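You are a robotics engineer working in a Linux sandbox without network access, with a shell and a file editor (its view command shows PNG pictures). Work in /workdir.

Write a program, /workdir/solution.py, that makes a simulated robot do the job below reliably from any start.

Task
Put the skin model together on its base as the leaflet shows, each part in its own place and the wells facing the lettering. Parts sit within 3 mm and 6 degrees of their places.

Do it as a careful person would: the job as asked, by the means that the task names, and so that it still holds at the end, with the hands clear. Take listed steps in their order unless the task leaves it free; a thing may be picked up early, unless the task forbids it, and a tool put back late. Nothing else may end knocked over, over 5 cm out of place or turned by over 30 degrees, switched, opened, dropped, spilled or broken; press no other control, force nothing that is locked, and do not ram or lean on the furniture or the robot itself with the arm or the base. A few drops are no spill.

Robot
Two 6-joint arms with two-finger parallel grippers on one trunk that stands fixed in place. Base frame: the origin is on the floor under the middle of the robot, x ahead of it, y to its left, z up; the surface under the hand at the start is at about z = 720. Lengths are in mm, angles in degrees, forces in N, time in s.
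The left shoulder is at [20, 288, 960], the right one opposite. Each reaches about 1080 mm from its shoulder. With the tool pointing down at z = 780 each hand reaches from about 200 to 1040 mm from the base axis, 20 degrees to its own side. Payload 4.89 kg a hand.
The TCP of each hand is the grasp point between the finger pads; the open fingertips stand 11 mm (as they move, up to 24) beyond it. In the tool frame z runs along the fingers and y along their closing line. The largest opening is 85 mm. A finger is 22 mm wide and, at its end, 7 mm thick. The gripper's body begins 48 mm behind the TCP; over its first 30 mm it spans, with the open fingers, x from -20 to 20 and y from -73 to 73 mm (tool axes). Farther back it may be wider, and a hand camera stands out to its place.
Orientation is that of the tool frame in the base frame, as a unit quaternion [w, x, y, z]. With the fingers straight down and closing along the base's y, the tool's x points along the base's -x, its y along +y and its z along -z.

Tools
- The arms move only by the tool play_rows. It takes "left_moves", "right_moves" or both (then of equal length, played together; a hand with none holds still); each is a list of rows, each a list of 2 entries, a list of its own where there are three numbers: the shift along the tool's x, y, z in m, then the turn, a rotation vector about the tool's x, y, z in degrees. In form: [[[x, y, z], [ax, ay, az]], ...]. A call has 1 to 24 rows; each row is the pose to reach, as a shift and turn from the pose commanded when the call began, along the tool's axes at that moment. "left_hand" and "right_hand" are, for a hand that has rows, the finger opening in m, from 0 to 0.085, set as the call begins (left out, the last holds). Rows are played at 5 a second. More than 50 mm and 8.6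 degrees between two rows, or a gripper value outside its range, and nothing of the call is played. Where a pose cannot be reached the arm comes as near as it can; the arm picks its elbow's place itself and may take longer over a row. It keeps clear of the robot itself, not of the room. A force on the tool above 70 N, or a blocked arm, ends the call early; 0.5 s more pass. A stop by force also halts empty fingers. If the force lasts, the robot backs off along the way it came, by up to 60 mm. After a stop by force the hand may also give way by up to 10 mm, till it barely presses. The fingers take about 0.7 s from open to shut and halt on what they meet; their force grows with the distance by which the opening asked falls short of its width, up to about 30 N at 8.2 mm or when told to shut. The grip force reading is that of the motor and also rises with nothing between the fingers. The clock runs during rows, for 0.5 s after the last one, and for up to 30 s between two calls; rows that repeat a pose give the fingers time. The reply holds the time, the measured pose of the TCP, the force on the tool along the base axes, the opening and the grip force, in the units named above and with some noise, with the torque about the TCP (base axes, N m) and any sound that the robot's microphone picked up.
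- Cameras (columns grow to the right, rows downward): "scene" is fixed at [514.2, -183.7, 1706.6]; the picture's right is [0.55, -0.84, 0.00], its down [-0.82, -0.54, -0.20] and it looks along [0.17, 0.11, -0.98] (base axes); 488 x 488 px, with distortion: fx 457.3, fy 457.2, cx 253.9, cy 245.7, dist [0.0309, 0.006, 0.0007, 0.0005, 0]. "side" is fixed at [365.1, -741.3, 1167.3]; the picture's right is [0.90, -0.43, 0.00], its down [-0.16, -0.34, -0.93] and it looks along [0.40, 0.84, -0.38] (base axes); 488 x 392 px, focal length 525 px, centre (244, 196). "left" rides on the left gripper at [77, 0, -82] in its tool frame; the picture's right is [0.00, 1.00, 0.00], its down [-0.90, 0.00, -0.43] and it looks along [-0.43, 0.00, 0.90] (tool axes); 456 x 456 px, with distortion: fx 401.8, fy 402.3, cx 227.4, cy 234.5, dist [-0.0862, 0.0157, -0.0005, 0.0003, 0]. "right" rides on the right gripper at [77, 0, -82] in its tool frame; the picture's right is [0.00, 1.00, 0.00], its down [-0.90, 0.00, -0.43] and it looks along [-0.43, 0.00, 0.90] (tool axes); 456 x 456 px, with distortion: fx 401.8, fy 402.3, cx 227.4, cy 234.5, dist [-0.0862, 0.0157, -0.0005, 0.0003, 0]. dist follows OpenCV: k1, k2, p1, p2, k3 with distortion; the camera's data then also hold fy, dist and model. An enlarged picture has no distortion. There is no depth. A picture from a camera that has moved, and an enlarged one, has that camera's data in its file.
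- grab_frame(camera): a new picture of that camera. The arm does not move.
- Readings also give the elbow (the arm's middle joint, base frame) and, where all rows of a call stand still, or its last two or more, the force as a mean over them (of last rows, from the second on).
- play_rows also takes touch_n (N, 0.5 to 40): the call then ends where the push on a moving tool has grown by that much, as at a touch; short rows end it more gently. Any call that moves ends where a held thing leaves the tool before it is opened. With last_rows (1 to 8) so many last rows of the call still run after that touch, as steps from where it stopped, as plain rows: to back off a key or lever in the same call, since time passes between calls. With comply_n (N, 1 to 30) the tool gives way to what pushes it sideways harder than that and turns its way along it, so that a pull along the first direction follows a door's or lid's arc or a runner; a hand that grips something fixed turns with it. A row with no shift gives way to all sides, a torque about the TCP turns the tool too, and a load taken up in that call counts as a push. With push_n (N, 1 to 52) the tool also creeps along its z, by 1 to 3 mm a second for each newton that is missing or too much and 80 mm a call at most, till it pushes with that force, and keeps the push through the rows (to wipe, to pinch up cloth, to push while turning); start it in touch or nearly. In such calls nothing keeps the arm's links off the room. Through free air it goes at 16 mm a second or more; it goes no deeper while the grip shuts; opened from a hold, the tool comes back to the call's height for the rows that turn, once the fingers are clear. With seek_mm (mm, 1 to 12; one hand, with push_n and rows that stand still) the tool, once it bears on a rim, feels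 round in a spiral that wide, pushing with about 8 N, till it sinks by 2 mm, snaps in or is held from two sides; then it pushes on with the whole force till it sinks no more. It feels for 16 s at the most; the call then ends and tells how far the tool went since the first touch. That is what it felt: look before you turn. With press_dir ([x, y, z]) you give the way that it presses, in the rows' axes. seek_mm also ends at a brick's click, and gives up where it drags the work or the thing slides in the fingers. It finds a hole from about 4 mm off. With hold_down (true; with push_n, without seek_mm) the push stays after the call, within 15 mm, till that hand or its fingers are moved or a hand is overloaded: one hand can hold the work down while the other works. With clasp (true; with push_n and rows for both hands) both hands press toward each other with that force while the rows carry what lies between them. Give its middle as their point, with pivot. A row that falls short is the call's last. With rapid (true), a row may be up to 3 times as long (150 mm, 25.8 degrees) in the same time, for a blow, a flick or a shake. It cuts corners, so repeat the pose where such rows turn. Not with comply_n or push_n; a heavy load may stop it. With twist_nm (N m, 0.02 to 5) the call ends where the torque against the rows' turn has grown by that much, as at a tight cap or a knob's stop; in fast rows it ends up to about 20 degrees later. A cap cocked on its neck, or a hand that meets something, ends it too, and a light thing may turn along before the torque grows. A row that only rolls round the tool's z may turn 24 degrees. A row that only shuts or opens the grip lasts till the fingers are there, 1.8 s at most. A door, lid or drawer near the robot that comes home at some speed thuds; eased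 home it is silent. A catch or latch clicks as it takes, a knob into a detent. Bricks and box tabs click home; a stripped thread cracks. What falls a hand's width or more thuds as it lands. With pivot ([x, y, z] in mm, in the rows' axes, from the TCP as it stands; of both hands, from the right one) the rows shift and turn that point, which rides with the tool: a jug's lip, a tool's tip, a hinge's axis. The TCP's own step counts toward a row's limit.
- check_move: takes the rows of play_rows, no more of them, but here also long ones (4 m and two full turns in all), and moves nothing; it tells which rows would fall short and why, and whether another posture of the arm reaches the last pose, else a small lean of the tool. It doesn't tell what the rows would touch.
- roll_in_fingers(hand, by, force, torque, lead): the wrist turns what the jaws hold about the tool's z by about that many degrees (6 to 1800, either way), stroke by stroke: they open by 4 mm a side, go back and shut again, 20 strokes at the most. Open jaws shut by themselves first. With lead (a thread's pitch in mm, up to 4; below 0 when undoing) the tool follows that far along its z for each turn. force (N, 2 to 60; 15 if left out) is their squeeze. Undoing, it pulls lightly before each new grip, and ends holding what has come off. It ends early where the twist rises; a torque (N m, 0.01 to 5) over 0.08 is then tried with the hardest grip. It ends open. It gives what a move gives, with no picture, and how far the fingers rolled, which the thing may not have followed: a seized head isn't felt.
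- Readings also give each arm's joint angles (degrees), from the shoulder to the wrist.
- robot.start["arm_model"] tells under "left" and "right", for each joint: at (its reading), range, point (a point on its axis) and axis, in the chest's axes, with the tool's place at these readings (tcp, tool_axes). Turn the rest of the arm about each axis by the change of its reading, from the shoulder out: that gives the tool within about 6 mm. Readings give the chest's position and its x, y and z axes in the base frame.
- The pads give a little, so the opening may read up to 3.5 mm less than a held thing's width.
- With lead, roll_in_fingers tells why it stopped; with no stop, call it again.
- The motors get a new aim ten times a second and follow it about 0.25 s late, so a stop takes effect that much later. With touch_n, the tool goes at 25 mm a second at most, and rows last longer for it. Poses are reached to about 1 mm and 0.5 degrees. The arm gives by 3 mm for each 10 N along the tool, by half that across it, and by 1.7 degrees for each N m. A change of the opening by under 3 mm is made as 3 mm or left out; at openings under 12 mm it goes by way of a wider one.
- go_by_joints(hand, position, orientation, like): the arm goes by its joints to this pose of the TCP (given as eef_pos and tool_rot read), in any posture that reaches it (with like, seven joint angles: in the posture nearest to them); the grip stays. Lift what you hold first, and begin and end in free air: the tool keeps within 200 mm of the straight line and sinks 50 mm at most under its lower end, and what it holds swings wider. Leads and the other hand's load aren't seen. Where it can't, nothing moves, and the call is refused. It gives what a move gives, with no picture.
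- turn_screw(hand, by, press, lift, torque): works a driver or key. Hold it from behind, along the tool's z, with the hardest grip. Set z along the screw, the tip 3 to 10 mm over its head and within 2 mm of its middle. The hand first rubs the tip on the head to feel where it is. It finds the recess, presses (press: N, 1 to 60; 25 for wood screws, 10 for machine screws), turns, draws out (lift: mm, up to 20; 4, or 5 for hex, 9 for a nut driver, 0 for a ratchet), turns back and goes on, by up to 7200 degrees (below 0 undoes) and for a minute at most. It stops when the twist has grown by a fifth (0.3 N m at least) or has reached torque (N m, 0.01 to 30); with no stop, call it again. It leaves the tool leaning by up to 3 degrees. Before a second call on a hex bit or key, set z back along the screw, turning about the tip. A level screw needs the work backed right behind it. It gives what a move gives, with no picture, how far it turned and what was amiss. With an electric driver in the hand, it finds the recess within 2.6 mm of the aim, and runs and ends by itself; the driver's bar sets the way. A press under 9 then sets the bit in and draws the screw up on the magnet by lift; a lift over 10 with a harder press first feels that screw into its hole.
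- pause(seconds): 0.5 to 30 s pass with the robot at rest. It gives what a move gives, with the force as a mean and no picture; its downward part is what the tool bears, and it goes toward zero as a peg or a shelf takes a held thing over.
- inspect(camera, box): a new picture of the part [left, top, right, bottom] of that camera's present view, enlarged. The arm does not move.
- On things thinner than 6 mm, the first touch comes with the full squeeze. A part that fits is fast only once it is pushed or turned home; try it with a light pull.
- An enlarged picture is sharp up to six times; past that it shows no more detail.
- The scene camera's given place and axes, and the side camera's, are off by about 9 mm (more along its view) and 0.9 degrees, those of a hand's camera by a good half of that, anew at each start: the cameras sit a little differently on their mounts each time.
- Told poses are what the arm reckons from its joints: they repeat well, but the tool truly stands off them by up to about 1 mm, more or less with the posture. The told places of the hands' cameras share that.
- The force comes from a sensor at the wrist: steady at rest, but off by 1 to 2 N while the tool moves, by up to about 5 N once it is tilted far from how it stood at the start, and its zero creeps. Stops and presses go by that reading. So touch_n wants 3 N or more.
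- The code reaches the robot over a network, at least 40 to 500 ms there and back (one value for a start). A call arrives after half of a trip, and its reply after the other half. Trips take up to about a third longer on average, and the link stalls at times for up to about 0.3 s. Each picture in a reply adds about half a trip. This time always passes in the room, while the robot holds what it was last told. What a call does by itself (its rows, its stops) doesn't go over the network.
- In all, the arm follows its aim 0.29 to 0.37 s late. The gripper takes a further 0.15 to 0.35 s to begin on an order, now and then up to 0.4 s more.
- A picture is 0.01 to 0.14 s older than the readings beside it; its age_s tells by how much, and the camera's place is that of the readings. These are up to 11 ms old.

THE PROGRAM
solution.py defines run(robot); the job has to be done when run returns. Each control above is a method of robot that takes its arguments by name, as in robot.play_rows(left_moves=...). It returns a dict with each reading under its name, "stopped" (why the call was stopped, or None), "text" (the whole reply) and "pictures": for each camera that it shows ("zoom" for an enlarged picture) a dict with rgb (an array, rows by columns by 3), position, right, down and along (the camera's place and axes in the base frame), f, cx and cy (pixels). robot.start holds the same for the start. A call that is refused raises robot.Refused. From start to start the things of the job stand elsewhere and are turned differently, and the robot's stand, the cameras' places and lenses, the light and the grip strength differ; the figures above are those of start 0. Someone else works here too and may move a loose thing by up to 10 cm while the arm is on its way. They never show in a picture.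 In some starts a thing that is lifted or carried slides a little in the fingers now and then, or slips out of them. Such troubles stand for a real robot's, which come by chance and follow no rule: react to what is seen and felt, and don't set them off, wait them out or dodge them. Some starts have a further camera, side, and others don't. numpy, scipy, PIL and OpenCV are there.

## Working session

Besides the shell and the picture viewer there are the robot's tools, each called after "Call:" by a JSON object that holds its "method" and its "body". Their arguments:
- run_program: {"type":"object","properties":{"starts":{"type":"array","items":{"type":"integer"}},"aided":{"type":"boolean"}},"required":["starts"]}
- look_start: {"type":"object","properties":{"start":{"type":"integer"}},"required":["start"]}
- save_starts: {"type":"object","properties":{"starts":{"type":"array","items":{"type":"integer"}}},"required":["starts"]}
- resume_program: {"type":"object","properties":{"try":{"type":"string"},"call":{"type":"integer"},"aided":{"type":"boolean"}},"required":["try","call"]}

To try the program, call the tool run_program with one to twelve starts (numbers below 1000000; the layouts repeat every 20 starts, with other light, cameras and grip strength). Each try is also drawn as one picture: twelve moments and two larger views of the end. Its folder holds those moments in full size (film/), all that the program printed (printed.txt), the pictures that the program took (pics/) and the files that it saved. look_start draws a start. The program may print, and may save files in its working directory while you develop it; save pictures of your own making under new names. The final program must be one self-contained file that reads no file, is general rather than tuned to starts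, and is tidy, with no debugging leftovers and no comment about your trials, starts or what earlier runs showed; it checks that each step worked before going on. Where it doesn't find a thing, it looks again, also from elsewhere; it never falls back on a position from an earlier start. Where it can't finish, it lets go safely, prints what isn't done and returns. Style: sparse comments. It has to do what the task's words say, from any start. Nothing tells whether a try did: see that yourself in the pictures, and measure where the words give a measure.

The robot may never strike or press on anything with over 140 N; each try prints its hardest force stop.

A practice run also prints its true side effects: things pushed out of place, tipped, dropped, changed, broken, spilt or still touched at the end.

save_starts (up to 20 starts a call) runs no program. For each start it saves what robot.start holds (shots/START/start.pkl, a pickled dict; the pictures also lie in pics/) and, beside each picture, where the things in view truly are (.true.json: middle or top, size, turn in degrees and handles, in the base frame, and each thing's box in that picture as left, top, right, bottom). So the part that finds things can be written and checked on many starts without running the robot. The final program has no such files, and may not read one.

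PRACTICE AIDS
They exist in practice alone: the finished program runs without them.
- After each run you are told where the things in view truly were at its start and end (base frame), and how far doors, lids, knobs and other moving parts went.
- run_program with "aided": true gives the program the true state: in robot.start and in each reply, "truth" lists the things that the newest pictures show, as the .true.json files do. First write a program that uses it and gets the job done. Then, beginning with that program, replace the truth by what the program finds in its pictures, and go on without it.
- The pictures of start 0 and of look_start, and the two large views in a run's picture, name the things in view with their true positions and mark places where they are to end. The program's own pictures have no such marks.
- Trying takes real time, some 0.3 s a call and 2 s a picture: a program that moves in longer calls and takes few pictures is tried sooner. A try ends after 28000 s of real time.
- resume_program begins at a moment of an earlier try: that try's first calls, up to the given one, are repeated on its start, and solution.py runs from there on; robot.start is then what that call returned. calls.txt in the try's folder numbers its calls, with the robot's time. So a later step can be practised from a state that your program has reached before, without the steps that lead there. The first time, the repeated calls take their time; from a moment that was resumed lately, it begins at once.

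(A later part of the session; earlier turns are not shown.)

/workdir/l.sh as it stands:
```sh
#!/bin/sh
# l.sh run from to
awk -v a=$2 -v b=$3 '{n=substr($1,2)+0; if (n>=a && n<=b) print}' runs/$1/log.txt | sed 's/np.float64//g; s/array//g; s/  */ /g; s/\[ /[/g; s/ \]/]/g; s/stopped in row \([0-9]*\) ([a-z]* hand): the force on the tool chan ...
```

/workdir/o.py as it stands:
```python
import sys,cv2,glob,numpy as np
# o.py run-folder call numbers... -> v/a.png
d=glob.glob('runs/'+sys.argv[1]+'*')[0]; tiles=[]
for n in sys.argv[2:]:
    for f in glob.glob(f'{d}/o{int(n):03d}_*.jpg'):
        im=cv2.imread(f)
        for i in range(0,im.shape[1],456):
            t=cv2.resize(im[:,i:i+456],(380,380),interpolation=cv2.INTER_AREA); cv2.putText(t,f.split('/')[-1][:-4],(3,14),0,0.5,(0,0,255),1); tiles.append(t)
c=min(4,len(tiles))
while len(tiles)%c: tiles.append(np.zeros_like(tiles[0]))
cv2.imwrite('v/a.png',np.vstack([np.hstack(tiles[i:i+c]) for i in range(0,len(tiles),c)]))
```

Call:
{"method": "run_program", "body": {"starts": [72,73,74,75,76,78], "aided": true}}

```text
start 72: the program ran to its end; ended at 789 s after 358 calls; force stops 0; side effects: none; picture: runs/019_start72/film.png
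truly, at the start (base frame, mm): fat layer middle [870.0, 120.0, 741.0], turned -90.0 degrees; dermis layer middle [870.0, -140.0, 746.0], turned -90.0 degrees; epidermis layer middle [801.0, -10.0, 734.0], turned -90.0 degrees; model artery middle [750.0, 190.0, 742.0], turned -90.0 degrees; model vein middle [750.0, -210.0, 742.0], turned -90.0 degrees; hair follicle middle [660.0, 215.0, 762.0], turned -90.0 degrees; sweat gland middle [660.0, -185.0, 751.0], turned -90.0 degrees; nerve ending middle [588.0, 295.0, 740.0], turned -47.0 degrees; hair follicle middle [660.0, -235.0, 762.0], turned -90.0 degrees; orange toner plug middle [642.0, -462.0, 726.0], turned 90.0 degrees; red toner plug middle [642.0, -419.0, 726.0], turned 90.0 degrees; blue toner plug middle [642.0, -504.0, 726.0], turned 90.0 degrees; red toner plug middle [702.0, -440.0, 726.0], turned 90.0 degrees; purple toner plug middle [642.0, -377.0, 726.0], turned 90.0 degrees; orange toner plug middle [702.0, -483.0, 726.0], turned 90.0 degrees; purple toner plug middle [702.0, -398.0, 726.0], turned 90.0 degrees
truly, at the end (base frame, mm): fat layer middle [705.0, -10.0, 763.0], turned -90.0 degrees; dermis layer middle [706.0, -10.0, 794.0], turned -90.0 degrees; epidermis layer middle [705.0, -10.0, 818.0], turned -90.0 degrees; model artery middle [705.0, 6.0, 776.0], turned -90.0 degrees; model vein middle [705.0, -26.0, 776.0], turned -90.0 degrees; hair follicle middle [683.0, -52.0, 822.0], turned -165.0 degrees; sweat gland middle [683.0, 4.0, 811.0], turned -45.0 degrees; nerve ending middle [683.0, -24.0, 808.0], turned -92.0 degrees; hair follicle middle [683.0, 32.0, 822.0], turned -15.0 degrees; orange toner plug middle [642.0, -462.0, 726.0], turned 90.0 degrees; blue toner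 plug middle [642.0, -504.0, 726.0], turned 90.0 degrees; red toner plug middle [642.0, -419.0, 726.0], turned 90.0 degrees; green toner plug middle [642.0, -547.0, 726.0], turned 90.0 degrees; purple toner plug middle [642.0, -377.0, 726.0], turned 90.0 degrees; yellow toner plug middle [642.0, -334.0, 726.0], turned 90.0 degrees; purple face towel middle [700.0, 426.0, 743.0], its own corners [[628.0, 504.0, 728.0], [622.0, 347.0, 739.0], [764.0, 355.0, 753.0], [716.0, 482.0, 763.0]], 29% lying open
Setback: test drop of the left hair.
The skin model is put together.

start 73: the program ran to its end; ended at 999 s after 494 calls; force stops 0; side effects: none; picture: runs/019_start73/film.png
truly, at the start (base frame, mm): fat layer middle [853.0, 222.0, 741.0], turned 107.0 degrees; dermis layer middle [870.0, -90.0, 746.0], turned -90.0 degrees; epidermis layer middle [801.0, 40.0, 734.0], turned -90.0 degrees; model artery middle [750.0, 240.0, 742.0], turned -90.0 degrees; model vein middle [750.0, -160.0, 742.0], turned -90.0 degrees; hair follicle middle [660.0, 265.0, 762.0], turned -90.0 degrees; sweat gland middle [659.0, -95.0, 751.0], turned -122.0 degrees; nerve ending middle [654.0, 159.0, 748.0], turned -11.0 degrees; hair follicle middle [660.0, -185.0, 762.0], turned -90.0 degrees; purple toner plug middle [642.0, -327.0, 726.0], turned 90.0 degrees; yellow toner plug middle [642.0, -284.0, 726.0], turned 90.0 degrees; red toner plug middle [642.0, -369.0, 726.0], turned 90.0 degrees; orange toner plug middle [642.0, -412.0, 726.0], turned 90.0 degrees; skin model base middle [705.0, 40.0, 776.0], turned -90.0 degrees; yellow toner plug middle [702.0, -306.0, 726.0], turned 90.0 degrees; purple toner plug middle [702.0, -348.0, 726.0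], turned 90.0 degrees
truly, at the end (base frame, mm): fat layer middle [705.0, 40.0, 763.0], turned -90.0 degrees; dermis layer middle [706.0, 40.0, 794.0], turned -90.0 degrees; epidermis layer middle [705.0, 40.0, 818.0], turned -90.0 degrees; model artery middle [705.0, 56.0, 776.0], turned -90.0 degrees; model vein middle [706.0, 24.0, 776.0], turned -90.0 degrees; hair follicle middle [683.0, 82.0, 822.0], turned -164.0 degrees; sweat gland middle [683.0, 54.0, 811.0], turned -135.0 degrees; nerve ending middle [683.0, 26.0, 808.0], turned -47.0 degrees; hair follicle middle [683.0, -2.0, 822.0], turned -30.0 degrees; green toner plug middle [642.0, -497.0, 726.0], turned 90.0 degrees; blue toner plug middle [642.0, -454.0, 726.0], turned 90.0 degrees; orange toner plug middle [642.0, -412.0, 726.0], turned 90.0 degrees; red toner plug middle [642.0, -369.0, 726.0], turned 90.0 degrees; purple toner plug middle [642.0, -327.0, 726.0], turned 90.0 degrees; purple face towel middle [700.0, 476.0, 743.0], its own corners [[628.0, 554.0, 728.0], [622.0, 397.0, 739.0], [764.0, 405.0, 753.0], [716.0, 532.0, 763.0]], 29% lying open; white towel dish middle [700.0, 475.0, 740.0], turned -90.0 degrees
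Setback: test drop of the sweat gland.
Setback: test drop of the nerve ending.
Setback: the model is no longer where it was.
Setback: the nerve ending slipped out of the fingers.
The skin model is put together.

start 74: the program ran to its end; ended at 1347 s after 685 calls; force stops 0; side effects: none; picture: runs/019_start74/film.png
truly, at the start (base frame, mm): fat layer middle [817.0, 288.0, 741.0], turned 1.0 degrees; dermis layer middle [870.0, 10.0, 746.0], turned -90.0 degrees; epidermis layer middle [851.0, 197.0, 734.0], turned -178.0 degrees; model artery middle [750.0, 340.0, 742.0], turned -90.0 degrees; model vein middle [750.0, -60.0, 742.0], turned -90.0 degrees; hair follicle middle [660.0, 365.0, 762.0], turned -90.0 degrees; sweat gland middle [683.0, 14.0, 751.0], turned 63.0 degrees; nerve ending middle [671.0, 444.0, 740.0], turned 142.0 degrees; hair follicle middle [660.0, -85.0, 762.0], turned -90.0 degrees; purple toner plug middle [642.0, -227.0, 726.0], turned 90.0 degrees; yellow toner plug middle [642.0, -184.0, 726.0], turned 90.0 degrees; red toner plug middle [642.0, -269.0, 726.0], turned 90.0 degrees; orange toner plug middle [642.0, -312.0, 726.0], turned 90.0 degrees; yellow toner plug middle [702.0, -206.0, 726.0], turned 90.0 degrees; purple toner plug middle [702.0, -248.0, 726.0], turned 90.0 degrees; red toner plug middle [702.0, -290.0, 726.0], turned 90.0 degrees
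truly, at the end (base frame, mm): fat layer middle [706.0, 140.0, 763.0], turned -90.0 degrees; dermis layer middle [705.0, 140.0, 794.0], turned -90.0 degrees; epidermis layer middle [851.0, 197.0, 734.0], turned -178.0 degrees; model artery middle [706.0, 156.0, 776.0], turned -90.0 degrees; model vein middle [706.0, 124.0, 776.0], turned -90.0 degrees; hair follicle middle [605.0, 265.0, 730.0], turned 146.0 degrees; sweat gland middle [683.0, 155.0, 811.0], turned -161.0 degrees; nerve ending middle [683.0, 126.0, 808.0], turned 110.0 degrees; hair follicle middle [683.0, 182.0, 822.0], turned 27.0 degrees; green toner plug middle [642.0, -397.0, 726.0], turned 90.0 degrees; blue toner plug middle [642.0, -354.0, 726.0], turned 90.0 degrees; orange toner plug middle [642.0, -312.0, 726.0], turned 90.0 degrees; purple face towel middle [700.0, 576.0, 743.0], its own corners [[628.0, 654.0, 728.0], [622.0, 497.0, 739.0], [764.0, 505.0, 753.0], [716.0, 632.0, 763.0]], 29% lying open; green toner plug middle [702.0, -418.0, 726.0], turned 90.0 degrees; white towel dish middle [700.0, 575.0, 740.0], turned -90.0 degrees; red toner plug middle [642.0, -269.0, 726.0], turned 90.0 degrees
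Setback: test drop of the sweat gland.
Setback: test drop of the left hair.
Setback: test drop of the right hair.
Setback: the fingers did not close on the right hair.
Setback: the right hair is not where it was seen.
Setback: the fingers did not close on the right hair.
Setback: the left arm was stopped on its way.
Setback: there is no way to take the right hair.
Setback: there is no way to take the right hair.
Setback: there is no way to take the right hair.
Setback: there is no way to take the right hair.
Setback: there is no way to take the right hair.
Setback: there is no way to take the right hair.
Setback: there is no way to take the right hair.
Setback: there is no way to take the right hair.
Setback: there is no way to take the right hair.
Setback: there is no way to take the right hair.
Setback: there is no way to take the right hair.
Setback: the right hair is no longer where it was.
Setback: there is no way to take the right hair.
Setback: there is no way to take the right hair.
Not in place: right hair, epidermis.

start 75: the program ran to its end; ended at 866 s after 483 calls; force stops 0; side effects: none; picture: runs/019_start75/film.png
truly, at the start (base frame, mm): fat layer middle [848.0, 234.0, 741.0], turned -79.0 degrees; dermis layer middle [884.0, -130.0, 746.0], turned -95.0 degrees; epidermis layer middle [801.0, 40.0, 734.0], turned -90.0 degrees; model artery middle [750.0, 240.0, 742.0], turned -90.0 degrees; model vein middle [750.0, -160.0, 742.0], turned -90.0 degrees; hair follicle middle [660.0, 265.0, 762.0], turned -90.0 degrees; sweat gland middle [668.0, -91.0, 751.0], turned -11.0 degrees; nerve ending middle [669.0, 185.0, 748.0], turned -117.0 degrees; hair follicle middle [660.0, -185.0, 762.0], turned -90.0 degrees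; yellow toner plug middle [642.0, -284.0, 726.0], turned 90.0 degrees; purple toner plug middle [642.0, -327.0, 726.0], turned 90.0 degrees; yellow toner plug middle [702.0, -306.0, 726.0], turned 90.0 degrees; red toner plug middle [642.0, -369.0, 726.0], turned 90.0 degrees; purple toner plug middle [702.0, -348.0, 726.0], turned 90.0 degrees; orange toner plug middle [642.0, -412.0, 726.0], turned 90.0 degrees; red toner plug middle [702.0, -390.0, 726.0], turned 90.0 degrees
truly, at the end (base frame, mm): fat layer middle [705.0, 40.0, 763.0], turned -90.0 degrees; dermis layer middle [705.0, 41.0, 794.0], turned -90.0 degrees; epidermis layer middle [705.0, 40.0, 818.0], turned -90.0 degrees; model artery middle [705.0, 56.0, 776.0], turned -90.0 degrees; model vein middle [706.0, 24.0, 776.0], turned -90.0 degrees; hair follicle middle [682.0, 83.0, 822.0], turned -149.0 degrees; sweat gland middle [683.0, 55.0, 811.0], turned 27.0 degrees; nerve ending middle [682.0, 27.0, 808.0], turned -79.0 degrees; hair follicle middle [682.0, -1.0, 822.0], turned -6.0 degrees; green toner plug middle [642.0, -497.0, 726.0], turned 90.0 degrees; blue toner plug middle [642.0, -454.0, 726.0], turned 90.0 degrees; orange toner plug middle [642.0, -412.0, 726.0], turned 90.0 degrees; red toner plug middle [642.0, -369.0, 726.0], turned 90.0 degrees; purple toner plug middle [642.0, -327.0, 726.0], turned 90.0 degrees; purple face towel middle [700.0, 476.0, 743.0], its own corners [[628.0, 554.0, 728.0], [622.0, 397.0, 739.0], [764.0, 405.0, 753.0], [716.0, 532.0, 763.0]], 29% lying open; white towel dish middle [700.0, 475.0, 740.0], turned -90.0 degrees
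Setback: test drop of the sweat gland.
Setback: test drop of the nerve ending.
Setback: test drop of the left hair.
Setback: test drop of the right hair.
Setback: the epidermis is no longer where it was.
The skin model is put together.

start 76: the program ran to its end; ended at 1541 s after 836 calls; force stops 0; side effects: none; picture: runs/019_start76/film.png
truly, at the start (base frame, mm): fat layer middle [868.0, 261.0, 741.0], turned -115.0 degrees; dermis layer middle [880.0, -90.0, 746.0], turned -105.0 degrees; epidermis layer middle [801.0, 90.0, 734.0], turned -90.0 degrees; model artery middle [750.0, 290.0, 742.0], turned -90.0 degrees; model vein middle [750.0, -110.0, 742.0], turned -90.0 degrees; hair follicle middle [660.0, 315.0, 762.0], turned -90.0 degrees; sweat gland middle [692.0, -77.0, 751.0], turned 14.0 degrees; nerve ending middle [587.0, 162.0, 740.0], turned -177.0 degrees; hair follicle middle [660.0, -135.0, 762.0], turned -90.0 degrees; yellow toner plug middle [642.0, -234.0, 726.0], turned 90.0 degrees; purple toner plug middle [642.0, -277.0, 726.0], turned 90.0 degrees; red toner plug middle [642.0, -319.0, 726.0], turned 90.0 degrees; yellow toner plug middle [702.0, -256.0, 726.0], turned 90.0 degrees; purple toner plug middle [702.0, -298.0, 726.0], turned 90.0 degrees; orange toner plug middle [642.0, -362.0, 726.0], turned 90.0 degrees; red toner plug middle [702.0, -340.0, 726.0], turned 90.0 degrees
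truly, at the end (base frame, mm): fat layer middle [705.0, 91.0, 763.0], turned -90.0 degrees; dermis layer middle [705.0, 90.0, 794.0], turned -90.0 degrees; epidermis layer middle [801.0, 90.0, 734.0], turned -90.0 degrees; model artery middle [705.0, 106.0, 776.0], turned -91.0 degrees; model vein middle [706.0, 75.0, 776.0], turned -91.0 degrees; hair follicle middle [677.0, 179.0, 784.0], turned -126.0 degrees; sweat gland middle [370.0, 286.0, 727.0], turned -148.0 degrees; nerve ending middle [683.0, 76.0, 808.0], turned -140.0 degrees; hair follicle middle [660.0, -135.0, 762.0], turned -90.0 degrees; green toner plug middle [642.0, -447.0, 726.0], turned 90.0 degrees; blue toner plug middle [642.0, -404.0, 726.0], turned 90.0 degrees; orange toner plug middle [642.0, -362.0, 726.0], turned 90.0 degrees; red toner plug middle [642.0, -319.0, 726.0], turned 90.0 degrees; purple face towel middle [700.0, 526.0, 743.0], its own corners [[628.0, 604.0, 728.0], [622.0, 447.0, 739.0], [764.0, 455.0, 753.0], [716.0, 582.0, 763.0]], 29% lying open; white towel dish middle [700.0, 525.0, 740.0], turned -90.0 degrees; green toner plug middle [702.0, -468.0, 726.0], turned 90.0 degrees
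Setback: test drop of the sweat gland.
Setback: test drop of the nerve ending.
Setback: test drop of the left hair.
Setback: the model is no longer where it was.
Setback: the model is no longer where it was.
Setback: the model is no longer where it was.
Setback: the model is no longer where it was.
Setback: the sweat gland slipped out of the fingers.
Setback: the model is no longer where it was.
Setback: the sweat gland slipped out of the fingers.
Setback: the fingers did not close on the sweat gland.
Setback: the sweat gland is not to be seen.
Setback: the sweat gland is not to be seen.
Setback: the sweat gland is not to be seen.
Setback: the sweat gland is not to be seen.
Setback: the sweat gland is not to be seen.
Setback: the sweat gland is not to be seen.
Setback: the sweat gland is not to be seen.
Not in place: sweat gland, nerve ending, left hair, right hair, epidermis.

start 78: the program ran to its end; ended at 820 s after 402 calls; force stops 0; side effects: none; picture: runs/019_start78/film.png
truly, at the start (base frame, mm): fat layer middle [893.0, 206.0, 741.0], turned -90.0 degrees; dermis layer middle [870.0, -90.0, 746.0], turned -90.0 degrees; epidermis layer middle [801.0, 40.0, 734.0], turned -90.0 degrees; model artery middle [750.0, 240.0, 742.0], turned -90.0 degrees; model vein middle [750.0, -160.0, 742.0], turned -90.0 degrees; hair follicle middle [660.0, 265.0, 762.0], turned -90.0 degrees; sweat gland middle [660.0, -238.0, 743.0], turned -114.0 degrees; nerve ending middle [699.0, 332.0, 740.0], turned 29.0 degrees; hair follicle middle [660.0, -185.0, 762.0], turned -90.0 degrees; yellow toner plug middle [642.0, -284.0, 726.0], turned 90.0 degrees; purple toner plug middle [642.0, -327.0, 726.0], turned 90.0 degrees; red toner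 plug middle [642.0, -369.0, 726.0], turned 90.0 degrees; yellow toner plug middle [702.0, -306.0, 726.0], turned 90.0 degrees; purple toner plug middle [702.0, -348.0, 726.0], turned 90.0 degrees; orange toner plug middle [642.0, -412.0, 726.0], turned 90.0 degrees; skin model base middle [705.0, 40.0, 776.0], turned -90.0 degrees
truly, at the end (base frame, mm): fat layer middle [705.0, 40.0, 763.0], turned -90.0 degrees; dermis layer middle [705.0, 40.0, 794.0], turned -90.0 degrees; epidermis layer middle [705.0, 40.0, 818.0], turned -90.0 degrees; model artery middle [705.0, 56.0, 776.0], turned -90.0 degrees; model vein middle [705.0, 24.0, 776.0], turned -90.0 degrees; hair follicle middle [683.0, 82.0, 822.0], turned -148.0 degrees; sweat gland middle [682.0, 54.0, 811.0], turned -71.0 degrees; nerve ending middle [683.0, 26.0, 808.0], turned -52.0 degrees; hair follicle middle [683.0, -2.0, 822.0], turned 10.0 degrees; green toner plug middle [642.0, -497.0, 726.0], turned 90.0 degrees; blue toner plug middle [642.0, -454.0, 726.0], turned 90.0 degrees; orange toner plug middle [642.0, -412.0, 726.0], turned 90.0 degrees; red toner plug middle [642.0, -369.0, 726.0], turned 90.0 degrees; purple toner plug middle [642.0, -327.0, 726.0], turned 90.0 degrees; purple face towel middle [700.0, 476.0, 743.0], its own corners [[628.0, 554.0, 728.0], [622.0, 397.0, 739.0], [764.0, 405.0, 753.0], [716.0, 532.0, 763.0]], 29% lying open; white towel dish middle [700.0, 475.0, 740.0], turned -90.0 degrees
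Setback: test drop of the left hair.
Setback: test drop of the right hair.
The skin model is put together.
```

```bash
cd /workdir && n=$(grep "TEST DROP right hair" runs/019_start74/log.txt | sed 's/\[\([0-9]*\).*/\1/'); ./l.sh 019_start74 $n $((n+85)) | grep -v "sweat\|nerve\|left hair\|seek base" | awk '{k=$1 $3; if (k!=p && p!="") print l; l=$0; p=k} END{print l}' | cut -c1-175
```

```text
[404 853s] TEST DROP right hair [672.6 219.1 914.8]
[405 854s] SETBACK test drop of the right hair
[413 858s] search right hair (([612.2, 326.5, 738.3]), (-0.14)) err [7.2 61.5 8.3] true yaw 147.0 tilt 85 cpu 3.9
[416 870s] examine right hair 0.45 at [609.1 318.1 719.2] moved [-3.1 -8.4 -19.1] z-axis [11.2 -78.8] err [4.1 53.1 -10.8] true yaw 147.0 tilt 85
[418 875s] examine right hair 0.51 at [611.4 325.6 736.2] moved [-0.8 -0.9 -2.] z-axis [-9.8 -80.] err [6.4 60.6 6.2] true yaw 147.0 tilt 85
[421 882s] examine right hair 0.62 at [610.5 335.5 736.9] moved [1.1 10.5 -6.7] z-axis [-3.8 -66.6] err [5.5 70.5 6.9] true yaw 147.0 tilt 85
[421 882s] advance right hair done=False cpu 6.0
[436 915s] examine right hair 0.31 at [604.5 335.4 744.] moved [-6 -0.1 7.1] z-axis [-0.9 -71.3] err [-0.5 70.4 14.] true yaw 147.0 tilt 85
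[438 919s] examine right hair 0.68 at [609.1 339.6 743.2] moved [-1.3 4.1 6.3] z-axis [-4.8 -61.2] err [4.1 74.6 13.2] true yaw 147.0 tilt 85
[441 927s] examine right hair 0.68 at [610.8 336.3 732.5] moved [0.7 0.1 -4.7] z-axis [-3.9 -65.] err [5.8 71.3 2.5] true yaw 147.0 tilt 85
[441 927s] plan_to_seat right hair none cpu 0.1
[441 927s] plan_to_spot right hair 3.5 left grip [0 -18.5 57.9] open 15.3 pick [26.2 -1.7] -94 place [-28.3 -28.3] -45 at [485.4 300.1 719.5] cpu 0.1
[445 937s] recheck right hair 0.74 at [608.9 337.7 731.9] moved [-2 0 -0.] z-axis [-1.8 -66.2] err [3.9 72.7 1.9] true yaw 147.0 tilt 85
[448 944s] play left [608.5, 323.5, 758.7] F [-0.4, -1.1, -0.8] w 14.8 
[449 946s] play left [608.4, 323.5, 758.7] F [-1.0, -1.2, -0.8] w 0.0 
[450 948s] SETBACK the fingers did not close on the right hair
[458 953s] search right hair (([681.4, 95.5, 821.5]), (1.0)) err [-1.6 -86.5 -0.5] true yaw 27.0 tilt 0 cpu 4.3
[460 964s] examine right hair 0.14 at [682.2 94.1 823.] moved [0.8 -1.5 1.5] z-axis [0.7 4.3] err [-0.8 -87.9 1.] true yaw 27.0 tilt 0
[462 968s] examine right hair 0.55 at [671.1 93.2 817.3] moved [-10.3 -2.3 -4.1] z-axis [-0.6 3.5] err [-11.9 -88.8 -4.7] true yaw 27.0 tilt 0
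[465 976s] examine right hair 0.50 at [671 93.5 821.1] moved [-0.1 0.5 1.2] z-axis [0.3 4.2] err [-12 -88.5 -0.9] true yaw 27.0 tilt 0
[468 983s] examine right hair 0.40 at [665.9 71.6 799.] moved [-5.2 -21.4 -20.9] z-axis [17.6 -14.2] err [-17.1 -110.4 -23.] true yaw 27.0 tilt 0
[468 983s] SETBACK the right hair is not where it was seen
[476 987s] search right hair (([612.2, 322.4, 735.]), (0.0)) err [7.2 57.4 5.] true yaw 147.0 tilt 85 cpu 4.1
[479 1000s] examine right hair 0.48 at [601.4 322.2 740.1] moved [-10.8 -0.2 5.1] z-axis [-8.7 -81.2] err [-3.6 57.2 10.1] true yaw 147.0 tilt 85
[482 1005s] examine right hair 0.62 at [611.4 321.3 729.2] moved [1.1 0.2 -1.3] z-axis [-0.8 -89.2] err [6.4 56.3 -0.8] true yaw 147.0 tilt 85
[482 1005s] plan_to_seat right hair none cpu 0.1
[482 1005s] plan_to_spot right hair 6.8 left grip [0 -15.4 34.] open 78 pick [-0.3 0.] -1 place [-0 0.] 0 at [485.4 334.1 726.5] cpu 0.9
[485 1015s] recheck right hair 0.63 at [612 321.3 729.1] moved [0.6 -0 -0.] z-axis [-0.6 -89.3] err [7 56.3 -0.9] true yaw 147.0 tilt 85
[488 1021s] play left [611.9, 321.4, 745.8] F [-0.3, -0.4, 0.2] w 78.8 
[489 1023s] play left [612.7, 322.2, 751.9] F [-4.5, 2.6, 16.7] w 0.0 
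```

```bash
cd /workdir && python3 o.py 019_start74 407 441 485
```

```text
(no output)
```

View /workdir/v/a.png

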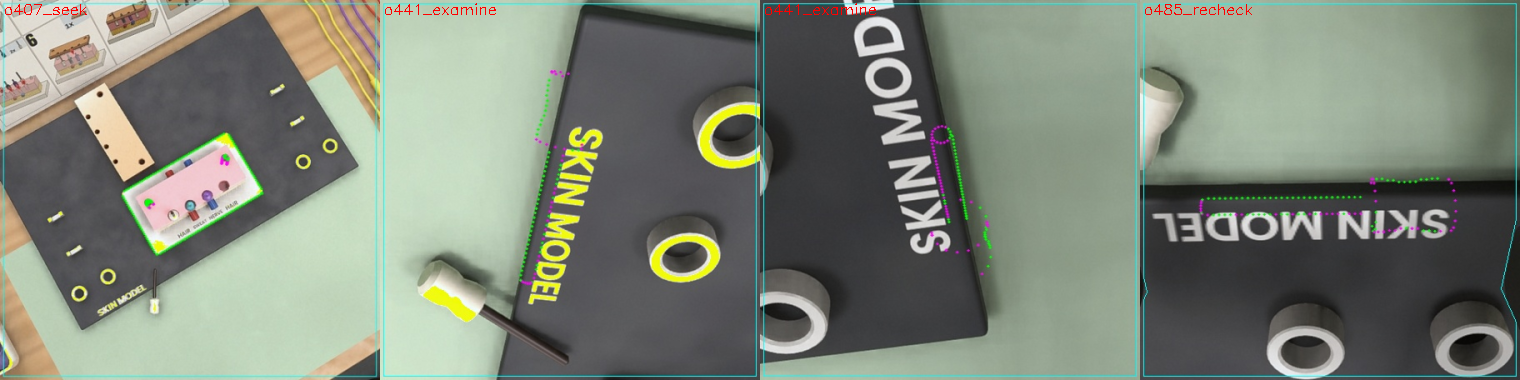

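```bash
cd /workdir && cp solution.py /tmp/sol019.py; cat > k.sh <<'E'
#!/bin/sh
./l.sh $1 $2 $3 | grep -v "${4:-xxxx}\|seek base" | awk '{k=$1 $3; if (k!=p && p!="") print l; l=$0; p=k} END{print l}' | sed 's/ cpu.*//; s/ [0-9]*s\]/]/' | cut -c1-165
E
chmod +x k.sh; n=$(grep "TEST DROP left hair" runs/019_start76/log.txt | sed 's/\[\([0-9]*\).*/\1/'); ./k.sh 019_start76 $n $((n+62)) "play"; grep -B2 "SETBACK the model" runs/019_start73/log.txt | cut -c1-150; cat dev/replay.py
```

```text
[328] TEST DROP left hair [678.2 177.8 869.3]
[329] SETBACK test drop of the left hair
[337] search left hair (([677.6, 179.3, 783.3]), (1.0)) err [0.6 0.3 -0.7] true yaw -126.0 tilt 0
[339] examine left hair 0.89 at [676.8 179 785.1] moved [-0.9 -0.3 1.8] z-axis [-0.8 -0.] err [-0.2 -0 1.1] true yaw -126.0 tilt 0
[341] examine left hair 0.90 at [677.4 179 784.3] moved [0.7 0 -0.8] z-axis [-0.2 -0.1] err [0.4 -0 0.3] true yaw -126.0 tilt 0
[341] advance left hair done=False
[343] examine sweat gland 0.90 at [682.5 104.5 811.8] moved [-1 -9.7 1.3] z-axis [-0.6 0.5] err [-0.5 0.5 0.8] true yaw -79.0 tilt 0
[345] examine sweat gland 0.95 at [683.2 104.4 811.] moved [0.7 -0 -0.8] z-axis [0.3 0.4] err [0.2 0.4 -0.] true yaw -79.0 tilt 0
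[345] plan_to_seat sweat gland 3.3 left grip [0 0 49.7] open 15.3 pick [-0.4 0.3] -60 place [-0 0.] -90 at [683.4 114.1 791.4]
[348] recheck sweat gland 0.91 at [683.1 104.6 811.] moved [-0 0.2 0.] z-axis [0.3 0.4] err [0.1 0.6 -0.] true yaw -79.0 tilt 0
[359] model dermis 0.52 best 0.90 moved [0.2 -9.7 -0.]
[359] SETBACK the model is no longer where it was
[375] search nerve ending (([683.7, 77 , 808.2]), (1.0)) err [0.7 1 0.2] true yaw -140.0 tilt 0
[378] examine sweat gland 0.89 at [485.6 130.1 744.6] moved [0.2 -0.1 2.] z-axis [0.2 -0.] err [0.6 0.1 1.6] true yaw -48.0 tilt 0
[380] examine sweat gland 0.95 at [485 130.1 743.4] moved [-0.6 0 -1.2] z-axis [0.3 -0.3] err [-0 0.1 0.4] true yaw -48.0 tilt 0
[380] plan_to_seat sweat gland 0.6 left grip [0 0 49.7] open 15.3 pick [0.3 0.3] -45 place [-0 0.] -90 at [683.4 114.1 791.4]
[383] recheck sweat gland 0.92 at [485.7 129.4 742.5] moved [0.7 -0.8 0.] z-axis [0.3 -0.3] err [0.7 -0.6 -0.5] true yaw -48.0 tilt 0
[248 507s]    play left [676.1, 54.3, 839.2] F [0.4, -0.5, 1.2] w 4.4 
[254 518s]   model dermis 0.56 best 0.92 moved [-0.2 -5.3  0.1]
[254 518s] SETBACK the model is no longer where it was
"""Replay a recorded run as long as the program makes the same kinds of calls."""
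import sys,pickle,resource,os,glob
sys.path.insert(0,'/workdir')
def load(d):
    f=open(glob.glob(f'/workdir/runs/{d}')[0]+'/calls.pkl','rb'); c=[]
    try:
        while 1: c+=pickle.load(f)
    except Exception: pass
    return c
class End(BaseException): pass
class Replay:
    class Refused(Exception): pass
    def __init__(s,c,stop): s.c=c; s.i=0; s.start=c[0][2]; s.stop=stop
    def __getattr__(s,name):
        def call(**kw):
            s.i+=1
            if s.i>=min(len(s.c),s.stop) or s.c[s.i][0]!=name: raise End
            return s.c[s.i][2]
        return call
if __name__=='__main__':
    import dbg
    os.makedirs('/workdir/runs/replay',exist_ok=True); dbg._D.dir='/workdir/runs/replay'; dbg._D.out=open('/workdir/runs/replay/log.txt','w')
    r=Replay(load(sys.argv[1]),int(sys.argv[2]))
    try: dbg.run(r)
    except End: pass
    print('calls',r.i,'peak MB',resource.getrusage(0).ru_maxrss//1024)
```

```bash
cd /workdir && grep -h "seek base" runs/019_start7[36]/log.txt | cut -c1-100 | head -12; python3 o.py 019_start76 331 369
```

```text
[3 6s]   seek base 0.94 at [712.7  33.6 728.8] moved [  6.7   1.6 -10.2] z-axis [-0.   0.3] y-axis [
[174 366s]   seek base 0.76 at [704.8  40.9 738.4] moved [-1.2 -7.1 -0. ] z-axis [-0.1 -0. ] y-axis 
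[226 466s]   seek base 0.70 at [704.9  46.  738.4] moved [-1.1 -2.  -0. ] z-axis [0. 0.] y-axis [ 0.
[264 544s]   seek base 0.75 at [704.8  39.8 738.4] moved [-1.2 -8.2  0. ] z-axis [-0.1 -0.1] y-axis 
[340 671s]   seek base 0.70 at [704.9  41.6 738.4] moved [-1.1 -6.4 -0.1] z-axis [-0.1 -0. ] y-axis 
[3 7s]   seek base 0.94 at [697.1  86.3 737.9] moved [ 7.1 -9.7 -1.1] z-axis [ 0.6 -0.6] y-axis [-0.
[171 335s]   seek base 0.70 at [705.8  90.  738.5] moved [-0.2 -6.   0. ] z-axis [-0.1 -0.1] y-axis 
[249 471s]   seek base 0.71 at [705.8  90.1 738.5] moved [-0.2 -5.9  0. ] z-axis [-0.1 -0.1] y-axis 
[331 621s]   seek base 0.67 at [705.9 100.1 738.4] moved [-0.1  4.1 -0. ] z-axis [0. 0.] y-axis [ 0.
[369 690s]   seek base 0.67 at [705.8 100.2 738.4] moved [-0.2  4.2 -0. ] z-axis [-0.1  0. ] y-axis 
[403 754s]   seek base 0.67 at [705.7 100.2 738.5] moved [-0.3  4.2  0.1] z-axis [-0.1  0.1] y-axis 
[437 817s]   seek base 0.67 at [705.8 100.2 738.4] moved [-0.2  4.2 -0. ] z-axis [-0. -0.] y-axis [0
```

View /workdir/v/a.png

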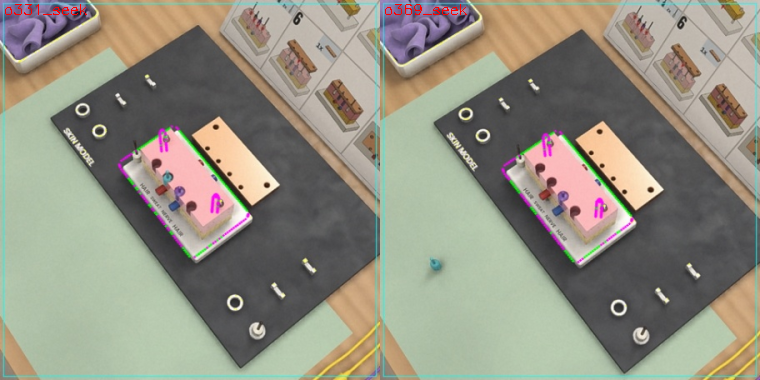

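```bash
cd /workdir && n=$(grep "did not close" runs/019_start76/log.txt | sed 's/\[\([0-9]*\).*/\1/'); ./k.sh 019_start76 $((n-24)) $((n+16)); for w in examine recheck check_load confirm; do for p in "fat layer" dermis epidermis artery vein "sweat gland" "nerve ending" hair; do echo -n "$w $p: "; cat runs/01[89]*/log.txt | grep -v "err \[[^]]*[0-9][0-9]\." | grep " $w \(left \|right \)\?$p " | sed "s/^\[\([0-9]*\).*$p \([0-9.]*\) at.*/\1 \2/" | awk '{if($1!=p&&p!="")print m; if($1!=p||$2>m)m=$2; p=$1}END{print m}' | sort -n | awk '{a[NR]=$1}END{printf "%s %s %s med %s; ", a[1],a[2],a[3],a[int(NR/2)]}'; done; echo; done
```

```text
[557] search sweat gland (([381.1, 280.9, 741.8]), (0.92)) err [4.1 -9.1 14.8] true yaw -148.0 tilt 90
[560] examine sweat gland 0.70 at [379.7 285.8 731.4] moved [-1.4 4.9 -10.4] z-axis [-3.2 11.7] err [2.7 -4.2 4.4] true yaw -148.0 tilt 90
[563] examine sweat gland 0.71 at [373.9 287 733.] moved [-5.8 1.2 1.6] z-axis [-47.6 29.7] err [-3.1 -3 6.] true yaw -148.0 tilt 90
[566] examine sweat gland 0.56 at [381.3 285 736.8] moved [1.7 -0.8 5.4] z-axis [-22.3 30.8] err [4.3 -5 9.8] true yaw -148.0 tilt 90
[568] examine sweat gland 0.69 at [380.9 283.7 733.8] moved [1.2 -2.1 2.4] z-axis [-21.1 29.4] err [3.9 -6.3 6.8] true yaw -148.0 tilt 90
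[568] plan_to_seat sweat gland 2.8 left grip [0 0 49.7] open 15.3 pick [-10.7 -3.6] -71 place [-0 0.] -45 at [683.4 114.1 791.4]
[571] recheck sweat gland 0.69 at [379.9 283.5 730.4] moved [0.3 -1.5 -0.] z-axis [-3.9 10.6] err [2.9 -6.5 3.4] true yaw -148.0 tilt 90
[574] play left [377.1, 289.3, 755.7] F [1.5, 0.3, 0.1] w 15.2 
[575] play left [377.8, 289.7, 756.8] F [1.4, 0.9, 4.3] w 0.0 
[576] SETBACK the fingers did not close on the sweat gland
[584] search sweat gland None
[590] search sweat gland None
[592] search sweat gland None
examine fat layer: 0.97 0.98 0.98 med 0.98; examine dermis: 0.95 0.97 0.98 med 0.98; examine epidermis: 0.85 0.90 0.90 med 0.95; examine artery: 0.68 0.85 0.86 med 0.94; examine vein: 0.82 0.84 0.84 med 0.91; examine sweat gland: 0.56 0.69 0.70 med 0.91; examine nerve ending: 0.87 0.87 0.87 med 0.93; examine hair: 0.80 0.82 0.83 med 0.91; 
recheck fat layer: 0.96 0.97 0.97 med 0.97; recheck dermis: 0.97 0.98 0.98 med 0.98; recheck epidermis: 0.95 0.95 0.96 med 0.97; recheck artery: 0.95 0.96 0.96 med 0.96; recheck vein: 0.93 0.94 0.95 med 0.95; recheck sweat gland: 0.69 0.86 0.87 med 0.92; recheck nerve ending: 0.85 0.86 0.87 med 0.89; recheck hair: 0.86 0.87 0.88 med 0.91; 
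check_load fat layer: 0.93 0.94 0.95 med 0.96; check_load dermis: 0.85 0.89 0.93 med 0.96; check_load epidermis: 0.92 0.94 0.96 med 0.97; check_load artery: 0.94 0.95 0.95 med 0.95; check_load vein: 0.86 0.88 0.88 med 0.88; check_load sweat gland: 0.80 0.81 0.82 med 0.86; check_load nerve ending: 0.88 0.89 0.92 med 0.92; check_load hair: 0.74 0.74 0.77 med 0.78; 
confirm fat layer: 0.87 0.88 0.88 med 0.88; confirm dermis: 0.95 0.96 0.97 med 0.97; confirm epidermis: 0.93 0.93 0.94 med 0.94; confirm artery: 0.87 0.87 0.87 med 0.87; confirm vein: 0.87 0.90 0.90 med 0.90; confirm sweat gland: 0.91 0.92 0.92 med 0.93; confirm nerve ending: 0.89 0.90 0.91 med 0.92; confirm hair: 0.94 0.95 0.95 med 0.95; 
```

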